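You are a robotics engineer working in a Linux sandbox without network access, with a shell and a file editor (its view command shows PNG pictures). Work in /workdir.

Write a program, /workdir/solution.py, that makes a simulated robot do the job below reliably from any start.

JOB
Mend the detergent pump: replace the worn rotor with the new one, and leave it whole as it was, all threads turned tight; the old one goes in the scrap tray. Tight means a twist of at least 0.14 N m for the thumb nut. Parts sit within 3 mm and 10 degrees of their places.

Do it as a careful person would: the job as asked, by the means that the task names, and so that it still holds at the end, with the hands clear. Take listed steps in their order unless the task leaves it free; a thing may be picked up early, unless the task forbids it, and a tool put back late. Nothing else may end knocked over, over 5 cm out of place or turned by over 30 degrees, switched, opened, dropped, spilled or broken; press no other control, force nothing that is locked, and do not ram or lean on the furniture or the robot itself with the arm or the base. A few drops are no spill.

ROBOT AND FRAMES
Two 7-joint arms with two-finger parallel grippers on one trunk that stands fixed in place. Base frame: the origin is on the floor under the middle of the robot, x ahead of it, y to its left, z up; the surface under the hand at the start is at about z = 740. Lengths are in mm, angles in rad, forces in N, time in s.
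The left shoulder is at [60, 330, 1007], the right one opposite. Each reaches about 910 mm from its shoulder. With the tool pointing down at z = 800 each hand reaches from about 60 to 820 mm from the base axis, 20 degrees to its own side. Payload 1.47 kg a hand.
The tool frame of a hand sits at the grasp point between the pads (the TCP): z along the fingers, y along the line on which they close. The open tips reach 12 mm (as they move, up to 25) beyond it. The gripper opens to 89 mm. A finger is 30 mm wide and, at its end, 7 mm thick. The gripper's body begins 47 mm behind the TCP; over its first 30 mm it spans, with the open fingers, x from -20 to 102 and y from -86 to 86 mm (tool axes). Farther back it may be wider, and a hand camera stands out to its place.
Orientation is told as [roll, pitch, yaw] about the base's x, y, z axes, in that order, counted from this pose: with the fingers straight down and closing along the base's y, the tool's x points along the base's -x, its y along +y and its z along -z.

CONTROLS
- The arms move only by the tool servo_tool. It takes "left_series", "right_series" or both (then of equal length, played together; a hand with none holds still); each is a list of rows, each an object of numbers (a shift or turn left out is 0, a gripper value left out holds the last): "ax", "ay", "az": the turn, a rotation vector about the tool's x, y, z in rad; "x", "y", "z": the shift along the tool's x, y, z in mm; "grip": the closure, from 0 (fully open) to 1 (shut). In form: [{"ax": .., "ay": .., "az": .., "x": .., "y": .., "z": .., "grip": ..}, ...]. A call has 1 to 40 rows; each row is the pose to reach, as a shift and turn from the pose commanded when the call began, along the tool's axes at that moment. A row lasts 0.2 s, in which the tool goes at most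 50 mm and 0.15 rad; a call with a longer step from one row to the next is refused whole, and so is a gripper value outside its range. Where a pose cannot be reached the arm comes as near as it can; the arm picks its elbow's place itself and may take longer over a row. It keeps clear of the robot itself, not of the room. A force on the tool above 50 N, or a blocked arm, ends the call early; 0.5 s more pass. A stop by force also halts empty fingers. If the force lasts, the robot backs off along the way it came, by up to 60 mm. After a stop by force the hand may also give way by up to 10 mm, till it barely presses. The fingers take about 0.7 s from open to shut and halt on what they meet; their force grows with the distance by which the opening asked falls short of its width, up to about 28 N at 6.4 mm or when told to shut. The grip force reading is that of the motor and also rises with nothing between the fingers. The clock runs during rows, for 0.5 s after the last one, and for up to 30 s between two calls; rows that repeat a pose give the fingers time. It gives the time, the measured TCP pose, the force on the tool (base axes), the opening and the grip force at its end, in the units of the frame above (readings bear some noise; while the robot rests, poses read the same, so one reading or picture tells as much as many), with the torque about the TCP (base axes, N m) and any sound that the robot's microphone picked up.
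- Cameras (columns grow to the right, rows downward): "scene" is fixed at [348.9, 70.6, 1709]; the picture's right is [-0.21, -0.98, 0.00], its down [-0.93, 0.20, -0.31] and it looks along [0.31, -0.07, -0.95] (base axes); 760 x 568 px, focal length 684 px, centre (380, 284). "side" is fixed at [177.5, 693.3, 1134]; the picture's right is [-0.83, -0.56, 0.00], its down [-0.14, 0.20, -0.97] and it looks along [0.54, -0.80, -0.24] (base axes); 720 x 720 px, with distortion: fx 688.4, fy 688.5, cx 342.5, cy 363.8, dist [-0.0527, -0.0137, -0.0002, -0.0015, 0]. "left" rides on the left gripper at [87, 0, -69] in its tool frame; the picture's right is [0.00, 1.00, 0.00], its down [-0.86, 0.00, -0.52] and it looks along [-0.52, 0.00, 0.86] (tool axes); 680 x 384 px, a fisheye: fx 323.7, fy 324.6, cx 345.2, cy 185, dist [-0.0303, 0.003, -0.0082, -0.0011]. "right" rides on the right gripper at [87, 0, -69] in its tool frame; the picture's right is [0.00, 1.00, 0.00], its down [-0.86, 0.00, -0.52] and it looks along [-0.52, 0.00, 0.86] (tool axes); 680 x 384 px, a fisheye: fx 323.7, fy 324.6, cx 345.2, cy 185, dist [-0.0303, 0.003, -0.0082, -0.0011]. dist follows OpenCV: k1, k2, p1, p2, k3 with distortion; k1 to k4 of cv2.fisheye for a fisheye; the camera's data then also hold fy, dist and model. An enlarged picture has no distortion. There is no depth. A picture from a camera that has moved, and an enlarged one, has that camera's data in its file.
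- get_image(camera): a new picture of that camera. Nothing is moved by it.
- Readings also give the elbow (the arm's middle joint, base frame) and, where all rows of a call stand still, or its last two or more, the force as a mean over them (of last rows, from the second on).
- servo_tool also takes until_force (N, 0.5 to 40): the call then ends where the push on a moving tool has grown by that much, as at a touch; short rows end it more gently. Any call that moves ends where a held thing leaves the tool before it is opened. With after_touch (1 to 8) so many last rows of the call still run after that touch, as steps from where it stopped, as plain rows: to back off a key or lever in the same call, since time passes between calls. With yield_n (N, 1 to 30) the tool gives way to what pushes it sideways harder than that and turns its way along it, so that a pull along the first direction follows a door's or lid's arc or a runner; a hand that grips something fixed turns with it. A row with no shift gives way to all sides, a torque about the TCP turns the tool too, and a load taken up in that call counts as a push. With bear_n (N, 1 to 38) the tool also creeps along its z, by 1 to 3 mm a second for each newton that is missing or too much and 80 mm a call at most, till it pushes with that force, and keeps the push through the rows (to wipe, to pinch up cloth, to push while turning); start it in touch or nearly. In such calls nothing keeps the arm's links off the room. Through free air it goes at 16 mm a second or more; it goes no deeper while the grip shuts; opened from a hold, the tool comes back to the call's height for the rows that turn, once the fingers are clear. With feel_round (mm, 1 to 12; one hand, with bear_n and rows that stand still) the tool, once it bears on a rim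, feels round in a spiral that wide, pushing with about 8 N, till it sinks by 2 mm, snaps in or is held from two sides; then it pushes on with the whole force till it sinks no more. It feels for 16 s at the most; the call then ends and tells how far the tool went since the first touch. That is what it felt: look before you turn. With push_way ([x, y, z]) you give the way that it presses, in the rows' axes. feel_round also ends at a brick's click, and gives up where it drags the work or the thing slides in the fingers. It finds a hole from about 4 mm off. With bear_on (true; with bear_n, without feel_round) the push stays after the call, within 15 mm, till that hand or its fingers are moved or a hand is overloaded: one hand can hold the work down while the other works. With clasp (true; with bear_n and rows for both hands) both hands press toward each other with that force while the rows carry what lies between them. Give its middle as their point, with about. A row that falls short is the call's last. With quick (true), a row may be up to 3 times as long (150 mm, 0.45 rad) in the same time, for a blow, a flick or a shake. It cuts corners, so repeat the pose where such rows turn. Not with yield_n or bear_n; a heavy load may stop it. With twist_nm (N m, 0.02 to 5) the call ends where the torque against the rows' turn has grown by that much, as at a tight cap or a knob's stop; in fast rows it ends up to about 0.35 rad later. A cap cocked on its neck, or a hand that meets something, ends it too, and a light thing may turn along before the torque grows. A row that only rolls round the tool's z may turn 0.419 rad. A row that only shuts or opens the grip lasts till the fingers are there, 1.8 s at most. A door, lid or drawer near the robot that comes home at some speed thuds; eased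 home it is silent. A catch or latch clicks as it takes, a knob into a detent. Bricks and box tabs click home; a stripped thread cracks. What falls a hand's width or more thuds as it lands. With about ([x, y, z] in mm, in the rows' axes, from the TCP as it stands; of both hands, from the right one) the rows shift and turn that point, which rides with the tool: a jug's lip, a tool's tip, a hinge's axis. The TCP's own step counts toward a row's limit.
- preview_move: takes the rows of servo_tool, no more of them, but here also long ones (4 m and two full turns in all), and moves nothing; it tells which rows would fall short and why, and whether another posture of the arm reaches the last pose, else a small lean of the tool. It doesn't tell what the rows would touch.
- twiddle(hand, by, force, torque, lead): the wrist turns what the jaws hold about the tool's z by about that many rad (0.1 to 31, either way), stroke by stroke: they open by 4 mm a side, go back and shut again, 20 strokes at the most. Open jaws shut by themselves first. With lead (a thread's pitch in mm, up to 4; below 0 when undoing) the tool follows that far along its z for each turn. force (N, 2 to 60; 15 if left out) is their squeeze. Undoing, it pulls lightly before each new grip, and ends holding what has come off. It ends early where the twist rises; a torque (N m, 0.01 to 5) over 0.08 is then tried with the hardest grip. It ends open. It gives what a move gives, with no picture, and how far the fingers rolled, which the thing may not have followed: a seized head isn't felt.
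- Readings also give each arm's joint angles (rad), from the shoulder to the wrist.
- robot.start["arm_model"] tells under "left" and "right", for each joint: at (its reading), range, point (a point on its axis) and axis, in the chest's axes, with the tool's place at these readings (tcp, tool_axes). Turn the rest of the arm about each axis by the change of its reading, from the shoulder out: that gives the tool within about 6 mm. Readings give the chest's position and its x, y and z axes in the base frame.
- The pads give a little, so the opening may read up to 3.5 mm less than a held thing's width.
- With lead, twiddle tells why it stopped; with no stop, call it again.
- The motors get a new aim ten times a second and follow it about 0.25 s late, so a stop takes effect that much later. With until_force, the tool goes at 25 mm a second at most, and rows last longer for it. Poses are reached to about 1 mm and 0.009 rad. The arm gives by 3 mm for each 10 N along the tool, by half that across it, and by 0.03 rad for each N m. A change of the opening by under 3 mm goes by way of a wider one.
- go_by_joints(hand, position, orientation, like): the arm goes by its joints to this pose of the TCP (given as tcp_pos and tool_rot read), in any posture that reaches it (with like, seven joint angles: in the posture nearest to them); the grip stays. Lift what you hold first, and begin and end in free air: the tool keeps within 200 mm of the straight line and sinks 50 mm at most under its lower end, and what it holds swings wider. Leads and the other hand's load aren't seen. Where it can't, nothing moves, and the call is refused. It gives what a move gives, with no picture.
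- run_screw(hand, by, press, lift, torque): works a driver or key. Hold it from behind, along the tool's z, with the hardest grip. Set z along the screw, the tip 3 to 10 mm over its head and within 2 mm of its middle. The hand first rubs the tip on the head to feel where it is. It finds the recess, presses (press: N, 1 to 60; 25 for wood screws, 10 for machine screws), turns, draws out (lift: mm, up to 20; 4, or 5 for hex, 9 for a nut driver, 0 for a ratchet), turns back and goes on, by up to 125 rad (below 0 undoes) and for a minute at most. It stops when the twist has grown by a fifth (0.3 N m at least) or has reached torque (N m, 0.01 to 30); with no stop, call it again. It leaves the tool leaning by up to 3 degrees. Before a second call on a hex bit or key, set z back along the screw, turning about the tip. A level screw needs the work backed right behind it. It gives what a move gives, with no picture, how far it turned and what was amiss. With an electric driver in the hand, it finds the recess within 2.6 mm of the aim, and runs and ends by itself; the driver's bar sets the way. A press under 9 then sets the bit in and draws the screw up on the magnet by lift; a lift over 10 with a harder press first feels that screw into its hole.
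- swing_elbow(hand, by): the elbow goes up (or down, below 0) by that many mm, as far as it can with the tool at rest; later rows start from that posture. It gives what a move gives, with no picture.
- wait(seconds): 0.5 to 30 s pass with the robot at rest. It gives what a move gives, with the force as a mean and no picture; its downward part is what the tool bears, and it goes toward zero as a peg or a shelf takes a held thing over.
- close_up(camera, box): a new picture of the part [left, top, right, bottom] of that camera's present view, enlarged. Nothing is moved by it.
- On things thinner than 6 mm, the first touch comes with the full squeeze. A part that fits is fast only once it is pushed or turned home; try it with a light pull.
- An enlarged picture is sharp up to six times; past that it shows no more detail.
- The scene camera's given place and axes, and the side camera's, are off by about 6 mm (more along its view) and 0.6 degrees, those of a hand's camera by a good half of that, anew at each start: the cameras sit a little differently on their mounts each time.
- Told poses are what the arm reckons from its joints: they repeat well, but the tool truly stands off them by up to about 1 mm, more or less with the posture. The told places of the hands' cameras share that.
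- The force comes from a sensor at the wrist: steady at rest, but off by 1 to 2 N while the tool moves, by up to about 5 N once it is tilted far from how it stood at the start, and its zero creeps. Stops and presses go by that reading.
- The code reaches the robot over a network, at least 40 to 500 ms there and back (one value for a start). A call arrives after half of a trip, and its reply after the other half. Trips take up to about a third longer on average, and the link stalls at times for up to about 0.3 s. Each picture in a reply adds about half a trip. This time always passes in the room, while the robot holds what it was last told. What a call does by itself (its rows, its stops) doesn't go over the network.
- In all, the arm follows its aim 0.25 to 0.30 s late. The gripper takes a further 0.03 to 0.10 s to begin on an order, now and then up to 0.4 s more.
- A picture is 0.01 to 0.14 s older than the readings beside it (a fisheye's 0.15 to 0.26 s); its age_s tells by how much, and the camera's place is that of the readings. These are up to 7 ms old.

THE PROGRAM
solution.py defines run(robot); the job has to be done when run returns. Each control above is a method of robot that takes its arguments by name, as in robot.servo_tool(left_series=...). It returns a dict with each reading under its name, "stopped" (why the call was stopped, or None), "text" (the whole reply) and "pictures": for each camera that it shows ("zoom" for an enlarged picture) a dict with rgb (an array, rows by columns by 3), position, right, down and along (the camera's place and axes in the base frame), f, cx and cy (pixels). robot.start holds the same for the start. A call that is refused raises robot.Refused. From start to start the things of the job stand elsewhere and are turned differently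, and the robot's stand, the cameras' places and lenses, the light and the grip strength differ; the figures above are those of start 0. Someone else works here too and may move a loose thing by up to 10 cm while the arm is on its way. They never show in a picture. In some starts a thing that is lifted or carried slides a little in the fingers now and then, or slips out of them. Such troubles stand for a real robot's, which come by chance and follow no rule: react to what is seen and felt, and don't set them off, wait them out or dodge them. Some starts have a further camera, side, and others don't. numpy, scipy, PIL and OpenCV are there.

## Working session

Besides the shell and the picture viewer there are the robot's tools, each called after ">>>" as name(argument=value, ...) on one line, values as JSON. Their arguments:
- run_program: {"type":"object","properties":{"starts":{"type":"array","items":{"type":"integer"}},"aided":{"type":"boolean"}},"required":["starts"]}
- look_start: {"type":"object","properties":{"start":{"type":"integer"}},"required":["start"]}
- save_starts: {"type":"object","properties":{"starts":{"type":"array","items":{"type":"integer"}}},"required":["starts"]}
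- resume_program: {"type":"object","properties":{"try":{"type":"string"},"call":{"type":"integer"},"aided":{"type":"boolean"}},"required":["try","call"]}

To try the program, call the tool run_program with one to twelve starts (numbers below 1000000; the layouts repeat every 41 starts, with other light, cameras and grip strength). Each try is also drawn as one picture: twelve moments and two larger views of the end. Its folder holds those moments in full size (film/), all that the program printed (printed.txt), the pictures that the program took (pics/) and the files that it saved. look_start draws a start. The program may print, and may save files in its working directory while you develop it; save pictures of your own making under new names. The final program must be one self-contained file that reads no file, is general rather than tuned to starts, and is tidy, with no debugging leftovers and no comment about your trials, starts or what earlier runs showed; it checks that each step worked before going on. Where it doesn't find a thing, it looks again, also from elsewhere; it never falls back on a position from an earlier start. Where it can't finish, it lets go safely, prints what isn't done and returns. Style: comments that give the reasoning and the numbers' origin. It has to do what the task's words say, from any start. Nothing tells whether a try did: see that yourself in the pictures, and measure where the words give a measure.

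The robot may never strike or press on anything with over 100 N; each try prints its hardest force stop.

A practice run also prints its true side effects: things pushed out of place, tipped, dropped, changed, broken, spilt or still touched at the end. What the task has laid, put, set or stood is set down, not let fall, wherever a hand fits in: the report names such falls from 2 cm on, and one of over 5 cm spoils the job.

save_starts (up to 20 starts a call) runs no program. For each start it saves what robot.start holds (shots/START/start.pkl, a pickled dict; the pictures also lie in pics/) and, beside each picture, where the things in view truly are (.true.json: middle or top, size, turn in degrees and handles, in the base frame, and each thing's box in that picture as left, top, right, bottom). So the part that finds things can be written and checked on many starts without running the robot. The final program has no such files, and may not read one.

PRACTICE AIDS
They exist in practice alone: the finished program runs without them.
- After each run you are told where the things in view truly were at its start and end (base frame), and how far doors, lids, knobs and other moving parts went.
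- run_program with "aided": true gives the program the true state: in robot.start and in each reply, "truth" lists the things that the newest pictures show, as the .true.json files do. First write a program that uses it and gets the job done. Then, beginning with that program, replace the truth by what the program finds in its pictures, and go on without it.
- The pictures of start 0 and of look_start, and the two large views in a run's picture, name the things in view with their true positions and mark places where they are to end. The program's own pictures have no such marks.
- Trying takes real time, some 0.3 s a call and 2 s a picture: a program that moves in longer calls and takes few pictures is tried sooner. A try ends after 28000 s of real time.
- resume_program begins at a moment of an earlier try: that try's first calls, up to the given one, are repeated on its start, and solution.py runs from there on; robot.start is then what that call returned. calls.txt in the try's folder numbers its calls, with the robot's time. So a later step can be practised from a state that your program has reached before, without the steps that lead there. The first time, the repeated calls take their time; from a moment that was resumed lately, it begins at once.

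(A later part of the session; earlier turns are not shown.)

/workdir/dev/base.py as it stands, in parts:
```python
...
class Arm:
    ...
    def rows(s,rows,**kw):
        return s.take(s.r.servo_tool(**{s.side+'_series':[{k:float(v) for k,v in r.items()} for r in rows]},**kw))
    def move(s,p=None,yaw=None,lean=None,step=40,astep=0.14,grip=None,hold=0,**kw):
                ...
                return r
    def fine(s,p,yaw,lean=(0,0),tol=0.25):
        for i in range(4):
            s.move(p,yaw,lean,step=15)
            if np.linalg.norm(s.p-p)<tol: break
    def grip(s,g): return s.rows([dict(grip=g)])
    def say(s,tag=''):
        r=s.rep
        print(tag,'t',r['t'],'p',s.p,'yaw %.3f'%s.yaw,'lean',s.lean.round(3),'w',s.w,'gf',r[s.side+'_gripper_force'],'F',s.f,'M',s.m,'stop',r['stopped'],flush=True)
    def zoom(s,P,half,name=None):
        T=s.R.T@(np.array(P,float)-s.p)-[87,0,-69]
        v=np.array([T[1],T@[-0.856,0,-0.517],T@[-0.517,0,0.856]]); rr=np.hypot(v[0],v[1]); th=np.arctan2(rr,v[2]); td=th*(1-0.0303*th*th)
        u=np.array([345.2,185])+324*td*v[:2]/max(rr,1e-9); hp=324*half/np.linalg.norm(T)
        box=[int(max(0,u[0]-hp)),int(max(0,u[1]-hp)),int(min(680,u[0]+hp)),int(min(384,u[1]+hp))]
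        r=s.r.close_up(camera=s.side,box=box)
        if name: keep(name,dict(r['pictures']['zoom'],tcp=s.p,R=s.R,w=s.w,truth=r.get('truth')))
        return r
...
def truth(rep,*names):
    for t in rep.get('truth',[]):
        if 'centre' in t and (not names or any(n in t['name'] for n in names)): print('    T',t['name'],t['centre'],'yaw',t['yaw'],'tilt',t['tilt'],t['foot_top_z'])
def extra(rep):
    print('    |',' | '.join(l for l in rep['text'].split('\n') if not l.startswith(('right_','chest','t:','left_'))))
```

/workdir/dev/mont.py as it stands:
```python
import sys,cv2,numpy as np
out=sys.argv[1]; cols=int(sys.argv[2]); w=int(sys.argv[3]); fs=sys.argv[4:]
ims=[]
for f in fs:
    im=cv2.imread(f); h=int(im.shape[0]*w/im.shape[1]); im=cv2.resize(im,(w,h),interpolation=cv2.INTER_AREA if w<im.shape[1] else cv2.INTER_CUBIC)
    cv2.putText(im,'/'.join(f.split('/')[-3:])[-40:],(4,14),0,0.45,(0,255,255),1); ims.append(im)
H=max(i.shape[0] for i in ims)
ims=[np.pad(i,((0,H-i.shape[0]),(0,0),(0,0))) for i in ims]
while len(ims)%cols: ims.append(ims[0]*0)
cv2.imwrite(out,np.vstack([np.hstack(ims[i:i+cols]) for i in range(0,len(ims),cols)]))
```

>>> run_program(starts=[0,6])

```text
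start 0: the program ran to its end; ended at 39 s after 39 calls; force stops 0; side effects: none; picture: runs/006_start0/film.png
truly, at the start (base frame, mm): new rotor middle [572.0, -35.0, 753.0], turned -40.0 degrees; pump cover middle [620.0, 110.0, 809.0], turned -90.0 degrees; thumb nut middle [620.0, 158.0, 810.0], turned -90.0 degrees; thumb nut middle [620.0, 62.0, 810.0], turned -90.0 degrees; worn rotor middle [620.0, 110.0, 799.0], turned -90.0 degrees; scrap tray top [655.0, -158.0, 744.0], turned 175.0 degrees; scrap tray middle [655.0, -158.0, 754.0], turned 175.0 degrees
truly, at the end (base frame, mm): new rotor middle [572.0, -35.0, 753.0], turned -40.0 degrees; pump cover middle [620.0, 110.0, 809.0], turned -90.0 degrees; thumb nut middle [620.0, 158.0, 810.0], turned -90.0 degrees; thumb nut middle [620.0, 62.0, 810.0], turned -90.0 degrees; worn rotor middle [620.0, 110.0, 799.0], turned -90.0 degrees; scrap tray top [655.0, -158.0, 744.0], turned 175.0 degrees; scrap tray middle [655.0, -158.0, 754.0], turned 175.0 degrees; leaflet middle [984.0, 96.0, 873.0], turned -87.0 degrees
[ 0.3  0.4 -0.3] rot err mrad [ 0. -2.  3.] [1.059, 0.777, -0.918, 1.58, 0.667, 1.124, -1.587]
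y+ t 19.9 real 14.5 C [620.  110.9 854. ] err [ 0.3  0.  -0.2] rot err mrad [ 0. -2.  3.] [1.059, 0.777, -0.918, 1.58, 0.667, 1.124, -1.587]
y+ t 20.7 real 15.2 C [620.  111.2 854. ] err [ 0.3 -0.3 -0.2] rot err mrad [ 0. -2.  3.] [1.059, 0.777, -0.918, 1.58, 0.667, 1.124, -1.587]
y- t 21.6 real 15.8 C [620.  110.9 854. ] err [ 0.3  0.  -0.2] rot err mrad [ 0. -2.  3.] [1.059, 0.777, -0.918, 1.58, 0.667, 1.124, -1.587]
y- t 22.4 real 16.4 C [620.  110.6 854. ] err [ 0.3  0.3 -0.2] rot err mrad [ 0. -2.  3.] [1.059, 0.777, -0.918, 1.58, 0.667, 1.124, -1.587]
y- t 23.2 real 17.5 C [620.  110.3 854. ] err [ 0.3  0.6 -0.2] rot err mrad [ 0. -2.  3.] [1.059, 0.777, -0.918, 1.58, 0.667, 1.124, -1.587]
y- t 24.0 real 18.0 C [620. 110. 854.] err [ 0.  -0.5 -0.1] rot err mrad [ 0. -2.  1.] [1.061, 0.777, -0.918, 1.578, 0.665, 1.124, -1.585]
up t 25.1 real 18.7 C [620. 110. 870.] err [-0.4 -0.2  0.3] rot err mrad [ 0. -2.  1.] [1.077, 0.764, -0.949, 1.566, 0.661, 1.159, -1.581]
slow down t 27.3 real 20.0 C [620. 110. 854.] err [ 0.2 -0.2 -0.2] rot err mrad [ 0. -2.  3.] [1.066, 0.784, -0.929, 1.576, 0.675, 1.127, -1.588]
up t 28.3 real 20.7 C [620. 110. 870.] err [-0.3 -0.2 -0.3] rot err mrad [ 0. -2.  1.] [1.07, 0.759, -0.937, 1.566, 0.653, 1.154, -1.578]
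until t 29.6 real 22.0 C [620. 110. 854.] err [-0.3  0.   0.2] rot err mrad [0. 0. 1.] [1.063, 0.775, -0.918, 1.581, 0.665, 1.124, -1.585]
up t 30.8 real 22.7 C [620. 110. 870.] err [ 0.  -0.2  0. ] rot err mrad [ 0. -2.  1.] [1.075, 0.764, -0.946, 1.564, 0.66, 1.159, -1.581]
slow down t 33.0 real 23.9 C [620. 110. 854.] err [ 0.4 -0.4 -0.4] rot err mrad [0. 0. 3.] [1.065, 0.784, -0.925, 1.576, 0.674, 1.127, -1.587]
up t 34.0 real 24.6 C [620. 110. 870.] err [ 0.2  0.  -0.3] rot err mrad [ 0. -2.  3.] [1.068, 0.759, -0.935, 1.564, 0.651, 1.154, -1.576]
until t 35.3 real 25.9 C [620. 110. 854.] err [-0.8 -0.2 -0.1] rot err mrad [0. 0. 1.] [1.061, 0.775, -0.916, 1.581, 0.663, 1.122, -1.583]
[-0.7  0.   0.2]
zoom real 28.8
zoom real 30.0
zoom real 31.2
img real 32.4
img real 33.2
{'stopped': None, 'text': 'left hand would fall short: row 1 (row 1: the arm is stretched; short by 158.0 mm and 0.0 rad; no clear posture reaches the last pose from here)', 'left hand would fall short': 'row 1 (row 1: the arm is stretched; short by 158.0 mm and 0.0 rad; no clear posture reaches the last pose from here)', 'pictures': {}}
real 33.5

start 6: the program ran to its end; ended at 40 s after 39 calls; force stops 0; side effects: none; picture: runs/006_start6/film.png
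truly, at the start (base frame, mm): new rotor middle [542.0, -6.0, 753.0], turned 39.0 degrees; pump cover middle [570.0, 160.0, 809.0], turned -90.0 degrees; thumb nut middle [570.0, 208.0, 810.0], turned -90.0 degrees; thumb nut middle [570.0, 112.0, 810.0], turned -90.0 degrees; worn rotor middle [570.0, 160.0, 799.0], turned -90.0 degrees; scrap tray top [636.0, -135.0, 744.0], turned -72.0 degrees; scrap tray middle [636.0, -135.0, 754.0], turned -72.0 degrees
truly, at the end (base frame, mm): new rotor middle [542.0, -6.0, 753.0], turned 39.0 degrees; pump cover middle [570.0, 160.0, 809.0], turned -90.0 degrees; thumb nut middle [570.0, 208.0, 810.0], turned -90.0 degrees; thumb nut middle [570.0, 112.0, 810.0], turned -90.0 degrees; worn rotor middle [570.0, 160.0, 799.0], turned -90.0 degrees; scrap tray top [636.0, -135.0, 744.0], turned -72.0 degrees; leaflet middle [868.0, 118.0, 873.0], turned -86.0 degrees; scrap tray middle [636.0, -135.0, 754.0], turned -72.0 degrees
3] rot err mrad [-3.  2. -2.] [0.585, 0.567, -0.264, 1.613, 0.175, 0.984, -1.307]
y+ t 20.4 real 15.5 C [620.  110.9 854. ] err [-0.6  0.5 -0.2] rot err mrad [-3.  2. -2.] [0.585, 0.565, -0.264, 1.616, 0.173, 0.983, -1.307]
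y+ t 21.3 real 16.0 C [620.  111.2 854. ] err [-0.6  0.1 -0.2] rot err mrad [-3.  2. -2.] [0.585, 0.565, -0.264, 1.614, 0.173, 0.983, -1.307]
y- t 22.1 real 17.2 C [620.  110.9 854. ] err [-0.6  0.3 -0.2] rot err mrad [-3.  2. -2.] [0.585, 0.565, -0.264, 1.616, 0.173, 0.983, -1.307]
y- t 23.0 real 17.8 C [620.  110.6 854. ] err [-0.6  0.7 -0.2] rot err mrad [-3.  2. -2.] [0.585, 0.565, -0.264, 1.616, 0.173, 0.983, -1.307]
y- t 23.9 real 18.3 C [620.  110.3 854. ] err [-0.2  0.1 -0.1] rot err mrad [-3.  2. -2.] [0.585, 0.567, -0.262, 1.613, 0.173, 0.984, -1.307]
y- t 24.8 real 18.9 C [620. 110. 854.] err [-0.2  0.5 -0.2] rot err mrad [-3.  2. -2.] [0.585, 0.567, -0.264, 1.613, 0.173, 0.984, -1.307]
up t 25.8 real 19.6 C [620. 110. 870.] err [-0.5  0.6 -0.2] rot err mrad [-3.  2. -2.] [0.585, 0.546, -0.264, 1.597, 0.164, 1.019, -1.3]
slow down t 28.1 real 20.9 C [620. 110. 854.] err [-0.8  0.3 -0.2] rot err mrad [-3.  2. -2.] [0.613, 0.572, -0.297, 1.613, 0.195, 0.988, -1.319]
up t 29.1 real 22.1 C [620. 110. 870.] err [-0.5  0.1 -0.2] rot err mrad [-3.  2.  0.] [0.613, 0.552, -0.298, 1.597, 0.187, 1.023, -1.312]
until t 30.4 real 22.9 C [620. 110. 854.] err [-0.6  0.8 -0.7] rot err mrad [-3.  2. -2.] [0.607, 0.572, -0.29, 1.613, 0.192, 0.986, -1.318]
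up t 31.5 real 23.5 C [620. 110. 870.] err [-0.2  0.5 -0.3] rot err mrad [-3.  2.  0.] [0.607, 0.552, -0.291, 1.595, 0.183, 1.021, -1.311]
slow down t 33.7 real 24.8 C [620. 110. 854.] err [-0.6  0.1 -0.3] rot err mrad [-3.  2. -2.] [0.604, 0.571, -0.284, 1.611, 0.187, 0.986, -1.314]
up t 34.8 real 26.0 C [620. 110. 870.] err [-0.5  0.9 -0.2] rot err mrad [-3.  2.  0.] [0.602, 0.548, -0.286, 1.597, 0.178, 1.021, -1.309]
until t 36.1 real 26.8 C [620. 110. 854.] err [-0.3  0.5 -0.5] rot err mrad [-3.  2. -2.] [0.597, 0.571, -0.278, 1.611, 0.183, 0.986, -1.312]
[-0.3  0.4 -0.2]
zoom real 29.6
zoom real 30.8
zoom real 31.9
img real 33.2
img real 34.1
{'stopped': None, 'text': 'left hand would fall short: row 1 (row 1: the arm is stretched; short by 158.0 mm and 0.0 rad; no clear posture reaches the last pose from here)', 'left hand would fall short': 'row 1 (row 1: the arm is stretched; short by 158.0 mm and 0.0 rad; no clear posture reaches the last pose from here)', 'pictures': {}}
real 34.4
```

```bash
cd /workdir; ls runs; cut -c1-220 runs/006_start0/printed.txt; cut -c1-120 runs/007_start6/printed.txt
```

```text
002_start0
003_start0
004_start0
005_start0
006_start0
006_start6
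 t 3.4 real 2.2 C [620. 110. 880.] err [-0.2 -0.1 -0.9] rot err mrad [2. 0. 5.] [1.075, 0.752, -0.953, 1.552, 0.646, 1.178, -1.569]
same t 4.3 real 2.8 C [620. 110. 880.] err [-0.7 -0.1 -0.7] rot err mrad [ 0. -2.  4.] [1.077, 0.75, -0.953, 1.555, 0.646, 1.175, -1.573]
same t 5.7 real 3.5 C [620. 110. 880.] err [-0.7 -0.1 -0.7] rot err mrad [ 0. -2.  4.] [1.077, 0.75, -0.953, 1.555, 0.646, 1.175, -1.573]
down t 6.7 real 4.7 C [620. 110. 870.] err [-0.2  0.  -0.2] rot err mrad [0. 0. 4.] [1.07, 0.761, -0.939, 1.564, 0.653, 1.157, -1.576]
down t 7.7 real 5.4 C [620. 110. 860.] err [-0.1 -0.1  0.1] rot err mrad [ 0. -2.  4.] [1.066, 0.77, -0.929, 1.574, 0.661, 1.136, -1.581]
down t 8.8 real 6.0 C [620. 110. 858.] err [-0.2 -0.3  0.3] rot err mrad [ 0. -2.  4.] [1.065, 0.773, -0.925, 1.576, 0.663, 1.133, -1.583]
down t 9.8 real 6.7 C [620. 110. 856.] err [-0.2 -0.3 -0.1] rot err mrad [ 0. -2.  4.] [1.063, 0.775, -0.922, 1.578, 0.665, 1.127, -1.583]
down t 10.8 real 7.4 C [620. 110. 854.] err [-0.1 -0.3 -0.3] rot err mrad [0. 0. 4.] [1.061, 0.778, -0.918, 1.578, 0.667, 1.124, -1.585]
x+ t 11.7 real 8.5 C [620.3 110.  854. ] err [-0.3 -0.3  0. ] rot err mrad [ 0. -2.  4.] [1.061, 0.778, -0.918, 1.578, 0.667, 1.124, -1.585]
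x+ t 12.5 real 9.0 C [620.6 110.  854. ] err [-0.7 -0.3  0. ] rot err mrad [ 0. -2.  4.] [1.061, 0.778, -0.918, 1.578, 0.667, 1.124, -1.585]
x+ t 13.3 real 9.5 C [620.9 110.  854. ] err [ 0.  -0.6 -0.4] rot err mrad [0. 0. 4.] [1.058, 0.78, -0.916, 1.573, 0.667, 1.126, -1.585]
x+ t 14.1 real 10.1 C [621.2 110.  854. ] err [-0.3 -0.6 -0.2] rot err mrad [ 0. -2.  4.] [1.058, 0.78, -0.918, 1.573, 0.667, 1.126, -1.585]
x- t 15.0 real 10.6 C [620.9 110.  854. ] err [-0.  -0.6 -0.2] rot err mrad [ 0. -2.  4.] [1.058, 0.78, -0.918, 1.573, 0.667, 1.126, -1.585]
x- t 15.8 real 11.1 C [620.6 110.  854. ] err [-0.5 -0.2  0.2] rot err mrad [ 0. -2.  2.] [1.061, 0.777, -0.918, 1.578, 0.667, 1.124, -1.585]
x- t 16.6 real 11.7 C [620.3 110.  854. ] err [-0.3 -0.2  0.1] rot err mrad [ 0. -2.  3.] [1.061, 0.778, -0.918, 1.578, 0.667, 1.124, -1.585]
x- t 17.4 real 12.8 C [620. 110. 854.] err [ 0.  -0.2  0.1] rot err mrad [ 0. -2.  3.] [1.061, 0.778, -0.918, 1.578, 0.667, 1.124, -1.585]
y+ t 18.3 real 13.4 C [620.  110.3 854. ] err [ 0.  -0.5  0.1] rot err mrad [ 0. -2.  3.] [1.061, 0.778, -0.918, 1.578, 0.667, 1.124, -1.585]
y+ t 19.1 real 14.0 C [620.  110.6 854. ] err [ 0.3  0.4 -0.3] rot err mrad [ 0. -2.  3.] [1.059, 0.777, -0.918, 1.58, 0.667, 1.124, -1.587]
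y+ t 19.9 real 14.5 C [620.  110.9 854. ] err [ 0.3  0.  -0.2] rot err mrad [ 0. -2.  3.] [1.059, 0.777, -0.918, 1.58, 0.667, 1.124, -1.587]
y+ t 20.7 real 15.2 C [620.  111.2 854. ] err [ 0.3 -0.3 -0.2] rot err mrad [ 0. -2.  3.] [1.059, 0.777, -0.918, 1.58, 0.667, 1.124, -1.587]
y- t 21.6 real 15.8 C [620.  110.9 854. ] err [ 0.3  0.  -0.2] rot err mrad [ 0. -2.  3.] [1.059, 0.777, -0.918, 1.58, 0.667, 1.124, -1.587]
y- t 22.4 real 16.4 C [620.  110.6 854. ] err [ 0.3  0.3 -0.2] rot err mrad [ 0. -2.  3.] [1.059, 0.777, -0.918, 1.58, 0.667, 1.124, -1.587]
y- t 23.2 real 17.5 C [620.  110.3 854. ] err [ 0.3  0.6 -0.2] rot err mrad [ 0. -2.  3.] [1.059, 0.777, -0.918, 1.58, 0.667, 1.124, -1.587]
y- t 24.0 real 18.0 C [620. 110. 854.] err [ 0.  -0.5 -0.1] rot err mrad [ 0. -2.  1.] [1.061, 0.777, -0.918, 1.578, 0.665, 1.124, -1.585]
up t 25.1 real 18.7 C [620. 110. 870.] err [-0.4 -0.2  0.3] rot err mrad [ 0. -2.  1.] [1.077, 0.764, -0.949, 1.566, 0.661, 1.159, -1.581]
slow down t 27.3 real 20.0 C [620. 110. 854.] err [ 0.2 -0.2 -0.2] rot err mrad [ 0. -2.  3.] [1.066, 0.784, -0.929, 1.576, 0.675, 1.127, -1.588]
up t 28.3 real 20.7 C [620. 110. 870.] err [-0.3 -0.2 -0.3] rot err mrad [ 0. -2.  1.] [1.07, 0.759, -0.937, 1.566, 0.653, 1.154, -1.578]
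until t 29.6 real 22.0 C [620. 110. 854.] err [-0.3  0.   0.2] rot err mrad [0. 0. 1.] [1.063, 0.775, -0.918, 1.581, 0.665, 1.124, -1.585]
up t 30.8 real 22.7 C [620. 110. 870.] err [ 0.  -0.2  0. ] rot err mrad [ 0. -2.  1.] [1.075, 0.764, -0.946, 1.564, 0.66, 1.159, -1.581]
slow down t 33.0 real 23.9 C [620. 110. 854.] err [ 0.4 -0.4 -0.4] rot err mrad [0. 0. 3.] [1.065, 0.784, -0.925, 1.576, 0.674, 1.127, -1.587]
up t 34.0 real 24.6 C [620. 110. 870.] err [ 0.2  0.  -0.3] rot err mrad [ 0. -2.  3.] [1.068, 0.759, -0.935, 1.564, 0.651, 1.154, -1.576]
until t 35.3 real 25.9 C [620. 110. 854.] err [-0.8 -0.2 -0.1] rot err mrad [0. 0. 1.] [1.061, 0.775, -0.916, 1.581, 0.663, 1.122, -1.583]
[-0.7  0.   0.2]
zoom real 28.8
zoom real 30.0
zoom real 31.2
img real 32.4
img real 33.2
{'stopped': None, 'text': 'left hand would fall short: row 1 (row 1: the arm is stretched; short by 158.0 mm and 0.0 rad; no clear posture reaches the last pose from here)', 'left hand would fall short': 'row 1 (row 1: t
real 33.5cut: runs/007_start6/printed.txt: No such file or directory
```

```bash
cd /workdir; tail -2 runs/005_start0/calls.txt; python3 - <<'E'
import re
s=open('/workdir/dev/base.py').read()
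s=s.replace('''    def fine(s,p,yaw,lean=(0,0),tol=0.25):
        for i in range(4):
            s.move(p,yaw,lean,step=15)
            if np.linalg.norm(s.p-p)<tol: break
''','''    def fine(s,p,yaw,lean=(0,0),tol=0.4):
        s.move(p,yaw,lean,step=15)
        for i in range(4):
            if np.linalg.norm((s.p-p)[:2])<tol: break
            d=s.R.T@(np.array(p)-s.p)*0.6; s.rows([dict(x=d[0],y=d[1],z=d[2])])
    def down(s,d,force,step=1.,**kw):
        n=int(np.ceil(abs(d)/step)); return s.rows([dict(z=d*(i+1)/n) for i in range(n)],until_force=force,**kw)
''')
open('/workdir/dev/base.py','w').write(s)
E
cat > dev/x.py <<'E'
def run(robot):
    L=Arm(robot,'left'); Y=np.pi/2; V=(0,0)
    # look at the worn rotor's bore with the side camera
    L.move([560,120,930],Y,V); L.move([520,220,950],Y,(1.0,0.6)); L.say('tilt')
    pic=robot.get_image(camera='side')['pictures']['side']
    P=L.p+L.R[:,2]*35-pic['position']; u=pic['cx']+pic['f']*(P@pic['right'])/(P@pic['along']); v=pic['cy']+pic['f']*(P@pic['down'])/(P@pic['along'])
    robot.close_up(camera='side',box=[int(u-50),int(v-50),int(u+50),int(v+50)])
    L.move([560,120,900],Y,V); L.move([470,0,880],Y,V); L.move([470,0,790],Y,V); L.down(20,2); L.say('worn down'); L.grip(0.6); L.move([470,0,850])
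    r=L.zoom([470,0,752],40,'worn_table'); truth(r,'worn')
    y=np.radians(140)
    L.move([572,-35,850],y,V); r=L.zoom([572,-35,752],40,'new_table')
    L.fine([572,-35,778],y); r=L.zoom([572,-35,752],40,'new_between'); L.grip(1); L.say('new'); L.move([572,-35,860]); r=L.zoom(L.p-[0,0,22],35,'new_held'); truth(r,'new')
    L.move([620,110,870],Y,V); r=L.zoom([620,110,800],40,'shaft_hover')
    for off in ([1.5,0],[0,1.0],[0.6,0.6],[0,0]):
        L.fine([620+off[0],110+off[1],842],Y); r=L.zoom([620,110,805],30); truth(r,'new'); L.say('hover')
        L.down(22,4); L.say('press %s'%off); r=L.zoom([620,110,805],30); truth(r,'new')
        if np.any(off): L.down(-(843-L.p[2]),20,step=3); L.say('up')
    L.rows([{}]*5,bear_n=10); L.say('bear'); extra(L.rep)
    L.grip(0.68); L.move([620,110,860]); r=L.zoom([620,110,800],40,'new_in'); truth(r,'new')
    L.move([500,200,860],Y,V,grip=0.4); L.fine([500,200,770],Y); L.grip(1); L.say('cover'); L.move([500,200,860]); r=L.zoom([500,200,835],70,'cover_held')
    L.move([620,110,860],Y,V); 
    for off in ([1.5,0],[0,0]):
        L.fine([620+off[0],110+off[1],851],Y); r=L.zoom([620,110,815],70,'cover_hover'); truth(r,'cover'); L.say('hover')
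        L.down(30,4); L.say('press %s'%off); r=L.zoom([620,110,805],70); truth(r,'cover')
        if np.any(off): L.down(-(852-L.p[2]),20,step=3); L.say('up')
    L.grip(0.4); L.move([620,110,870]); r=L.zoom([620,110,805],75,'cover_on'); truth(r,'cover')
    L.move([620,260,860],Y,V,grip=0.55); L.fine([620,260,768],Y); L.grip(1); L.say('nut'); L.move([620,260,860]); r=L.zoom([620,260,842],20,'nut_held')
    L.move([620,158,860],Y,V); 
    for off in ([2,0],[0,1.3],[0,0]):
        L.fine([620+off[0],158+off[1],849],Y); r=L.zoom([620,158,822],25,'nut_hover'); truth(r,'nut'); L.say('hover')
        L.down(20,4); L.say('press %s'%off); r=L.zoom([620,158,815],25); truth(r,'nut')
        if np.any(off): L.down(-(850-L.p[2]),20,step=3); L.say('up')
E
cat dev/base.py dev/x.py > solution.py
```

```text
100 485.9 s servo_tool
101 485.9 s close_up
```

>>> resume_program(try="runs/005_start0", call=100, aided=true)

```text
start 0: the program ran to its end; ended at 608 s after 111 calls; force stops 0; side effects: dp nut0 is still touched; picture: runs/007_start0/film.png
truly, at the start (base frame, mm): new rotor middle [572.0, -35.0, 753.0], turned -40.0 degrees; pump cover middle [620.0, 110.0, 809.0], turned -90.0 degrees; thumb nut middle [620.0, 158.0, 810.0], turned -90.0 degrees; thumb nut middle [620.0, 62.0, 810.0], turned -90.0 degrees; worn rotor middle [620.0, 110.0, 799.0], turned -90.0 degrees; scrap tray top [655.0, -158.0, 744.0], turned 175.0 degrees; scrap tray middle [655.0, -158.0, 754.0], turned 175.0 degrees
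truly, at the end (base frame, mm): new rotor middle [620.0, 110.0, 799.0], turned -90.0 degrees; pump cover middle [620.0, 109.0, 809.0], turned -90.0 degrees; thumb nut middle [620.0, 159.0, 822.0], turned 172.0 degrees; thumb nut middle [520.0, 62.0, 748.0], turned 90.0 degrees; worn rotor middle [469.0, 1.0, 753.0], turned -90.0 degrees; scrap tray top [655.0, -158.0, 744.0], turned 175.0 degrees; scrap tray middle [655.0, -158.0, 754.0], turned 175.0 degrees; leaflet middle [984.0, 96.0, 873.0], turned -87.0 degrees
p cover [620.0, 109.0, 809.0] yaw -90.0 tilt 0 [798.0, 820.0]
nut t 582.8 p [619.7 259.6 767.9] yaw 1.570 lean [-0.002  0.   ] w 21.6 gf 27.8 F [0.  0.5 0.4] M [-0.07 -0.01  0.  ] stop None
    T thumb nut [621.0, 160.0, 830.0] yaw 172.0 tilt 0 [822.0, 838.0]
    T thumb nut [520.0, 62.0, 748.0] yaw 90.0 tilt 0 [740.0, 756.0]
hover t 589.7 p [621.4 158.8 849.8] yaw 1.567 lean [0. 0.] w 21.6 gf 28.1 F [0.  0.5 0.2] M [-0.08 -0.01  0.  ] stop None
press [2, 0] t 592.3 p [621.9 158.6 843.5] yaw 1.567 lean [0. 0.] w 21.6 gf 28.3 F [0.  0.2 0.6] M [-0.07  0.01  0.  ] stop stopped in row 9 (left hand): the force on the tool changed by as much as was asked; the commanded pose now lies on the row's line, as far along as the tool got
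    T thumb nut [622.0, 159.0, 824.0] yaw 172.0 tilt 0 [816.0, 832.0]
    T thumb nut [520.0, 62.0, 748.0] yaw 90.0 tilt 0 [740.0, 756.0]
up t 593.7 p [621.5 158.6 850. ] yaw 1.567 lean [0. 0.] w 21.6 gf 28.5 F [0.  0.4 0.1] M [-0.06 -0.02  0.  ] stop None
    T thumb nut [620.0, 160.0, 829.0] yaw 173.0 tilt 0 [821.0, 837.0]
    T thumb nut [520.0, 62.0, 748.0] yaw 90.0 tilt 0 [740.0, 756.0]
hover t 597.8 p [620.5 159.  849. ] yaw 1.576 lean [0. 0.] w 21.6 gf 28.8 F [-0.1  0.6  0.2] M [-0.09 -0.02  0.  ] stop None
press [0, 1.3] t 600.3 p [620.7 159.7 843.9] yaw 1.576 lean [0. 0.] w 21.6 gf 28.3 F [-0.1  0.5  0.9] M [-0.07 -0.01  0.  ] stop stopped in row 9 (left hand): the force on the tool changed by as much as was asked; the commanded pose now lies on the row's line, as far along as the tool got
    T thumb nut [620.0, 160.0, 824.0] yaw 173.0 tilt 0 [816.0, 832.0]
    T thumb nut [520.0, 62.0, 748.0] yaw 90.0 tilt 0 [740.0, 756.0]
up t 601.7 p [619.9 159.7 850.1] yaw 1.576 lean [-0.     0.002] w 21.6 gf 28.0 F [-0.1  0.4  0. ] M [-0.06 -0.02  0.  ] stop None
    T thumb nut [619.0, 159.0, 829.0] yaw 172.0 tilt 0 [821.0, 837.0]
    T thumb nut [520.0, 62.0, 748.0] yaw 90.0 tilt 0 [740.0, 756.0]
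hover t 605.0 p [619.6 158.  848.7] yaw 1.567 lean [0. 0.] w 21.6 gf 28.0 F [0.2 0.6 0.1] M [-0.08  0.03  0.  ] stop None
press [0, 0] t 607.9 p [620.3 157.9 842.2] yaw 1.567 lean [0. 0.] w 21.6 gf 27.7 F [-0.6  0.1  0.7] M [-0.06  0.01  0.  ] stop stopped in row 11 (left hand): the force on the tool changed by as much as was asked; the commanded pose now lies on the row's line, as far along as the tool got
    T thumb nut [620.0, 159.0, 822.0] yaw 172.0 tilt 0 [814.0, 831.0]
    T thumb nut [520.0, 62.0, 748.0] yaw 90.0 tilt 0 [740.0, 756.0]
```

```bash
cd /workdir; cut -c1-170 runs/007_start0/printed.txt; ls runs/007_start0/pics/*png
```

```text
tilt t 491.1 p [520.4 219.2 950.1] yaw 1.571 lean [0.997 0.596] w 16.0 gf 27.9 F [-0.2  0.4  0.1] M [-0.03  0.04  0.05] stop None
worn down t 499.5 p [ 4.700e+02 -3.000e-01  7.796e+02] yaw 1.572 lean [-0.     0.002] w 16.0 gf 27.7 F [0.  0.4 0.6] M [-0.09 -0.01  0.01] stop stopped in row 12 (left ha
    T worn rotor [469.0, 1.0, 753.0] yaw -90.0 tilt 0 [740.0, 765.0]
new t 510.2 p [572.2 -34.8 776.9] yaw 2.442 lean [ 0.    -0.003] w 16.0 gf 28.3 F [0.  0.5 0.2] M [-0.07 -0.02  0.01] stop None
    T new rotor [571.0, -35.0, 837.0] yaw -40.0 tilt 0 [824.0, 849.0]
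    T new rotor [621.0, 110.0, 817.0] yaw -90.0 tilt 0 [805.0, 830.0]
hover t 516.6 p [621.6 110.1 841.6] yaw 1.569 lean [0.002 0.003] w 16.0 gf 27.8 F [-0.1  0.4  0.2] M [-0.05 -0.02  0.01] stop None
press [1.5, 0] t 519.3 p [621.  109.7 836.1] yaw 1.569 lean [0.002 0.003] w 16.0 gf 27.8 F [-0.7  0.4  0.6] M [-0.06 -0.01  0.  ] stop stopped in row 10 (left hand): the 
    T new rotor [621.0, 110.0, 812.0] yaw -90.0 tilt 0 [799.0, 824.0]
up t 520.6 p [621.3 109.8 843.4] yaw 1.569 lean [0.002 0.003] w 16.0 gf 28.2 F [0.  0.4 0. ] M [-0.06 -0.01  0.  ] stop None
    T new rotor [620.0, 112.0, 818.0] yaw -90.0 tilt 0 [805.0, 831.0]
hover t 524.9 p [620.4 110.9 841.8] yaw 1.569 lean [-0.    -0.005] w 16.0 gf 27.8 F [-0.7  0.5  0.3] M [-0.08 -0.11  0.  ] stop None
press [0, 1.0] t 527.7 p [620.6 110.2 835.9] yaw 1.569 lean [-0.    -0.005] w 16.0 gf 27.6 F [ 0.  -0.1  0.7] M [-0.1  0.   0. ] stop stopped in row 10 (left hand): the f
    T new rotor [620.0, 110.0, 811.0] yaw -90.0 tilt 0 [799.0, 824.0]
up t 529.1 p [620.4 110.8 843.3] yaw 1.569 lean [-0.    -0.005] w 16.0 gf 28.1 F [0.1 0.6 0.1] M [-0.09  0.   -0.01] stop None
    T new rotor [620.0, 111.0, 817.0] yaw -89.0 tilt 0 [804.0, 830.0]
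hover t 530.1 p [620.5 110.7 841.8] yaw 1.578 lean [0.002 0.003] w 16.0 gf 27.7 F [-0.4  0.6 -0.1] M [-0.07 -0.06  0.  ] stop None
press [0.6, 0.6] t 535.2 p [620.8 110.  823.1] yaw 1.578 lean [-0.     0.003] w 16.0 gf 27.5 F [-0.1 -1.1  1.1] M [-0.13 -0.02  0.  ] stop stopped in row 22 (left hand): 
    T new rotor [620.0, 110.0, 799.0] yaw -89.0 tilt 0 [786.0, 811.0]
up t 537.4 p [620.8 111.1 842.8] yaw 1.578 lean [0.002 0.003] w 16.0 gf 28.2 F [-0.2  0.7  0.1] M [-0.1  -0.04 -0.01] stop None
    T new rotor [619.0, 110.0, 818.0] yaw -90.0 tilt 0 [805.0, 830.0]
hover t 539.1 p [619.7 110.1 842.2] yaw 1.569 lean [0.002 0.003] w 16.0 gf 28.0 F [0.  0.6 0.1] M [-0.09 -0.01 -0.01] stop None
press [0, 0] t 544.4 p [620.5 109.4 823.2] yaw 1.569 lean [0.002 0.003] w 16.0 gf 28.0 F [-0.2  0.7  0.9] M [-0.1  -0.03  0.  ] stop stopped in row 22 (left hand): the fo
    T new rotor [620.0, 110.0, 799.0] yaw -90.0 tilt 0 [786.0, 811.0]
bear t 546.2 p [620.6 109.2 823.1] yaw 1.569 lean [0. 0.] w 16.0 gf 27.8 F [-2.9  2.4  9.7] M [-0.1   0.04 -0.01] stop None
    | left joints allow a turn about the tool's z of: [2.269, -4.712]
    T new rotor [620.0, 110.0, 799.0] yaw -90.0 tilt 0 [786.0, 811.0]
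cover t 557.4 p [499.8 200.7 769.7] yaw 1.571 lean [-0.     0.002] w 30.0 gf 28.0 F [-0.2  0.3  0.1] M [-0.04 -0.06  0.  ] stop None
    T pump cover [621.0, 109.0, 832.0] yaw -90.0 tilt 0 [821.0, 843.0]
hover t 561.0 p [621.5 109.7 851. ] yaw 1.571 lean [-0.     0.002] w 30.0 gf 27.8 F [0.  0.6 0. ] M [-0.09 -0.01  0.  ] stop None
press [1.5, 0] t 563.7 p [621.4 109.7 845.3] yaw 1.571 lean [-0.     0.002] w 30.0 gf 26.9 F [-0.4  0.6  0.6] M [-0.07  0.    0.02] stop stopped in row 10 (left hand): th
    T pump cover [621.0, 109.0, 826.0] yaw -90.0 tilt 0 [815.0, 837.0]
up t 565.1 p [621.1 109.8 852.4] yaw 1.571 lean [-0.     0.002] w 30.0 gf 27.6 F [ 0.   0.7 -0.2] M [-0.09 -0.01 -0.01] stop None
    T pump cover [620.0, 109.0, 832.0] yaw -90.0 tilt 0 [821.0, 843.0]
hover t 565.9 p [620.3 110.1 850.9] yaw 1.571 lean [-0.     0.002] w 30.0 gf 28.0 F [ 0.   0.4 -0.4] M [-0.05 -0.02  0.  ] stop None
press [0, 0] t 571.9 p [620.8 110.1 827.9] yaw 1.571 lean [-0.     0.002] w 30.0 gf 27.7 F [-0.1  0.6  0.6] M [-0.06 -0.05  0.  ] stop stopped in row 26 (left hand): the 
    T pump cover [620.0, 109.0, 809.0] yaw -90.0 tilt 0 [798.0, 820.0]
    T pump cover [620.0, 109.0, 809.0] yaw -90.0 tilt 0 [798.0, 820.0]
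nut t 582.8 p [619.7 259.6 767.9] yaw 1.570 lean [-0.002  0.   ] w 21.6 gf 27.8 F [0.  0.5 0.4] M [-0.07 -0.01  0.  ] stop None
    T thumb nut [621.0, 160.0, 830.0] yaw 172.0 tilt 0 [822.0, 838.0]
    T thumb nut [520.0, 62.0, 748.0] yaw 90.0 tilt 0 [740.0, 756.0]
hover t 589.7 p [621.4 158.8 849.8] yaw 1.567 lean [0. 0.] w 21.6 gf 28.1 F [0.  0.5 0.2] M [-0.08 -0.01  0.  ] stop None
press [2, 0] t 592.3 p [621.9 158.6 843.5] yaw 1.567 lean [0. 0.] w 21.6 gf 28.3 F [0.  0.2 0.6] M [-0.07  0.01  0.  ] stop stopped in row 9 (left hand): the force on the
    T thumb nut [622.0, 159.0, 824.0] yaw 172.0 tilt 0 [816.0, 832.0]
    T thumb nut [520.0, 62.0, 748.0] yaw 90.0 tilt 0 [740.0, 756.0]
up t 593.7 p [621.5 158.6 850. ] yaw 1.567 lean [0. 0.] w 21.6 gf 28.5 F [0.  0.4 0.1] M [-0.06 -0.02  0.  ] stop None
    T thumb nut [620.0, 160.0, 829.0] yaw 173.0 tilt 0 [821.0, 837.0]
    T thumb nut [520.0, 62.0, 748.0] yaw 90.0 tilt 0 [740.0, 756.0]
hover t 597.8 p [620.5 159.  849. ] yaw 1.576 lean [0. 0.] w 21.6 gf 28.8 F [-0.1  0.6  0.2] M [-0.09 -0.02  0.  ] stop None
press [0, 1.3] t 600.3 p [620.7 159.7 843.9] yaw 1.576 lean [0. 0.] w 21.6 gf 28.3 F [-0.1  0.5  0.9] M [-0.07 -0.01  0.  ] stop stopped in row 9 (left hand): the force o
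    T thumb nut [620.0, 160.0, 824.0] yaw 173.0 tilt 0 [816.0, 832.0]
    T thumb nut [520.0, 62.0, 748.0] yaw 90.0 tilt 0 [740.0, 756.0]
up t 601.7 p [619.9 159.7 850.1] yaw 1.576 lean [-0.     0.002] w 21.6 gf 28.0 F [-0.1  0.4  0. ] M [-0.06 -0.02  0.  ] stop None
    T thumb nut [619.0, 159.0, 829.0] yaw 172.0 tilt 0 [821.0, 837.0]
    T thumb nut [520.0, 62.0, 748.0] yaw 90.0 tilt 0 [740.0, 756.0]
hover t 605.0 p [619.6 158.  848.7] yaw 1.567 lean [0. 0.] w 21.6 gf 28.0 F [0.2 0.6 0.1] M [-0.08  0.03  0.  ] stop None
press [0, 0] t 607.9 p [620.3 157.9 842.2] yaw 1.567 lean [0. 0.] w 21.6 gf 27.7 F [-0.6  0.1  0.7] M [-0.06  0.01  0.  ] stop stopped in row 11 (left hand): the force on
    T thumb nut [620.0, 159.0, 822.0] yaw 172.0 tilt 0 [814.0, 831.0]
    T thumb nut [520.0, 62.0, 748.0] yaw 90.0 tilt 0 [740.0, 756.0]
runs/007_start0/pics/124_side.png
runs/007_start0/pics/125_zoom.png
runs/007_start0/pics/133_zoom.png
runs/007_start0/pics/135_zoom.png
runs/007_start0/pics/141_zoom.png
runs/007_start0/pics/144_zoom.png
runs/007_start0/pics/146_zoom.png
runs/007_start0/pics/150_zoom.png
runs/007_start0/pics/152_zoom.png
runs/007_start0/pics/160_zoom.png
runs/007_start0/pics/162_zoom.png
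runs/007_start0/pics/165_zoom.png
runs/007_start0/pics/167_zoom.png
runs/007_start0/pics/171_zoom.png
runs/007_start0/pics/173_zoom.png
runs/007_start0/pics/178_zoom.png
runs/007_start0/pics/187_zoom.png
runs/007_start0/pics/190_zoom.png
runs/007_start0/pics/192_zoom.png
runs/007_start0/pics/195_zoom.png
runs/007_start0/pics/197_zoom.png
runs/007_start0/pics/200_zoom.png
runs/007_start0/pics/210_zoom.png
runs/007_start0/pics/217_zoom.png
runs/007_start0/pics/219_zoom.png
runs/007_start0/pics/226_zoom.png
runs/007_start0/pics/228_zoom.png
runs/007_start0/pics/234_zoom.png
runs/007_start0/pics/236_zoom.png
```

```bash
cd /workdir; R=runs/007_start0; python3 dev/mont.py out/a.png 4 500 $R/pics/125_zoom.png $R/{worn_table,new_table,new_held,shaft_hover,new_in,cover_held,cover_hover,cover_on,nut_held,nut_hover}.png $R/pics/236_zoom.png
```

```text
(no output)
```

View /workdir/out/a.png

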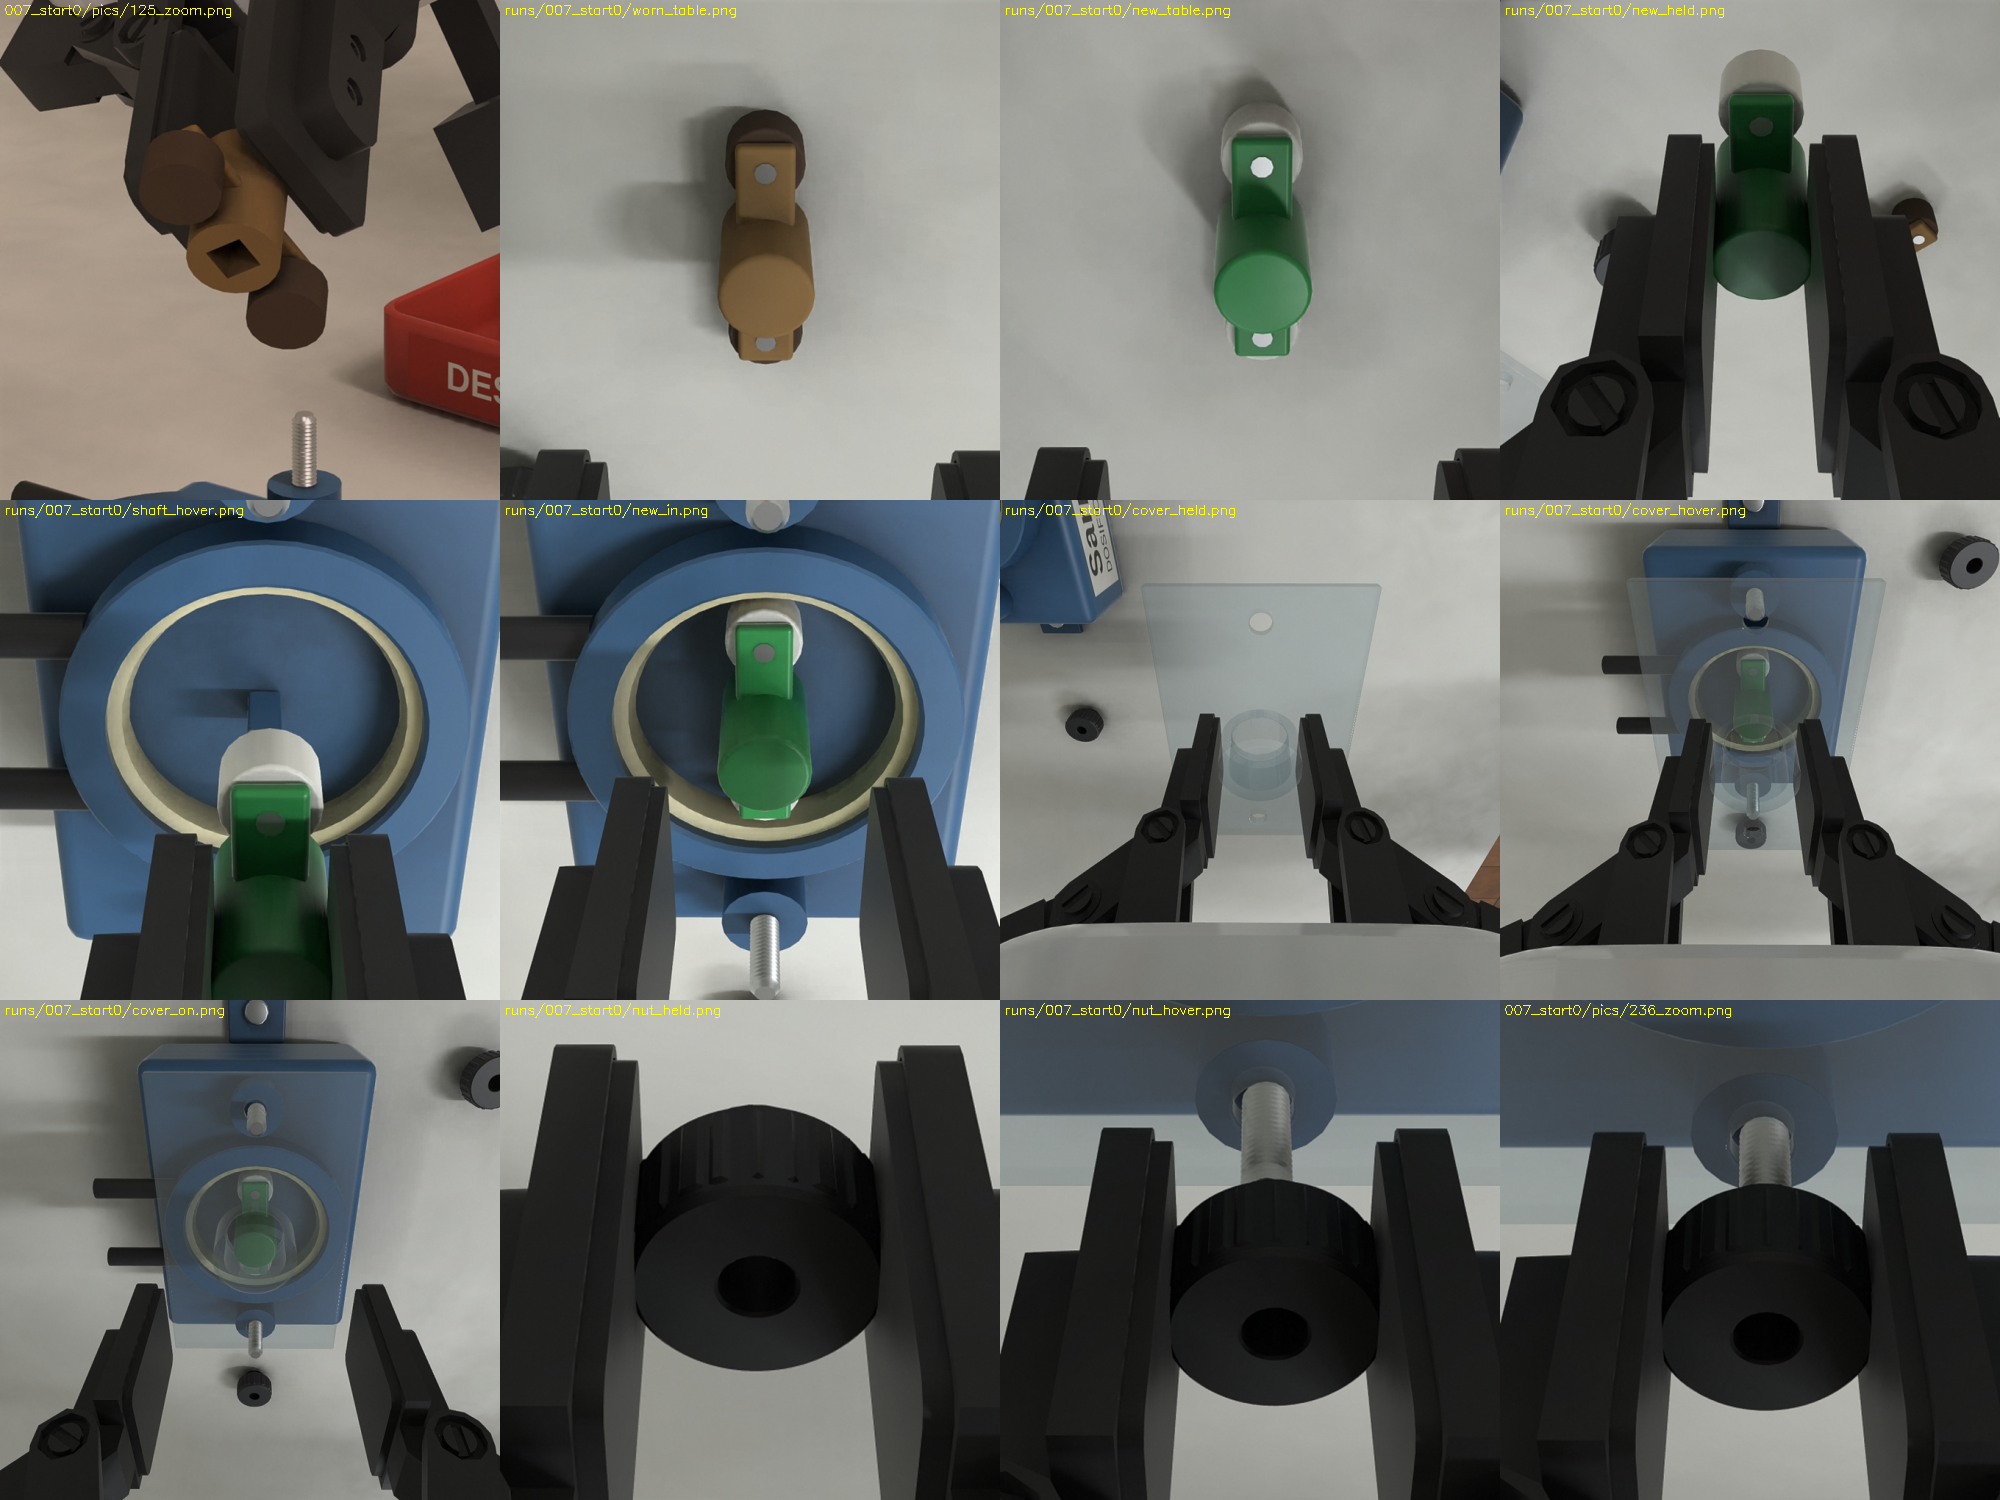

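```bash
cd /workdir; tail -2 runs/007_start0/calls.txt; cat > dev/x.py <<'E'
def roll(L,a,step,grip=None,lead=0,hold=0,**kw):
    n=int(np.ceil(abs(a)/step)); rows=[dict(az=a*(i+1)/n) for i in range(n)]
    if lead:
        for r in rows: r['z']=r['az']/(2*PI)*lead
    if grip is not None:
        for r in rows: r['grip']=grip
    return L.rows(rows+rows[-1:]*hold,**kw)
def run(robot):
    L=Arm(robot,'left'); Y=np.pi/2; V=(0,0)
    L.rows([{}]*5,bear_n=4); L.say('bear'); extra(L.rep)
    L.rows([{}]*3,bear_n=8,feel_round=2); L.say('feel'); extra(L.rep)
    r=L.zoom([620,158,815],25); truth(r,'nut')
    roll(L,1.2,0.15,bear_n=3); L.say('turn'); extra(L.rep)
    r=L.zoom([620,158,815],25); truth(r,'nut')
    for k in range(9):
        L.grip(0.66); 
        roll(L,-(2.8-L.q[6]),0.418); L.say('back'); 
        L.move([620,158,L.p[2]+(-0.85 if k else 0)]); 
        L.grip(1); L.say('shut')
        roll(L,5.5,0.418 if k<6 else 0.14,twist_nm=0.08,hold=1); L.say('stroke %d'%k); extra(L.rep)
        if k in (0,3,5) or L.rep['stopped']: r=L.zoom([620,158,815],25); truth(r,'nut')
        if L.rep['stopped']: break
    L.grip(0.66); roll(L,-(1.5-L.q[6]),0.418); L.grip(1); L.say('shut')
    for k in range(16):
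        roll(L,0.05,0.05,hold=2); L.say('creep'); 
        if abs(L.m[2])>0.3: break
    extra(L.rep); r=L.zoom([620,158,815],25); truth(r,'nut')
    L.grip(0.66); L.say(); L.grip(1)
    for k in range(12):
        roll(L,-0.02,0.05,hold=2); L.say('undo'); 
E
cat dev/base.py dev/x.py > solution.py
```

```text
210 607.9 s servo_tool
211 608.0 s close_up
```

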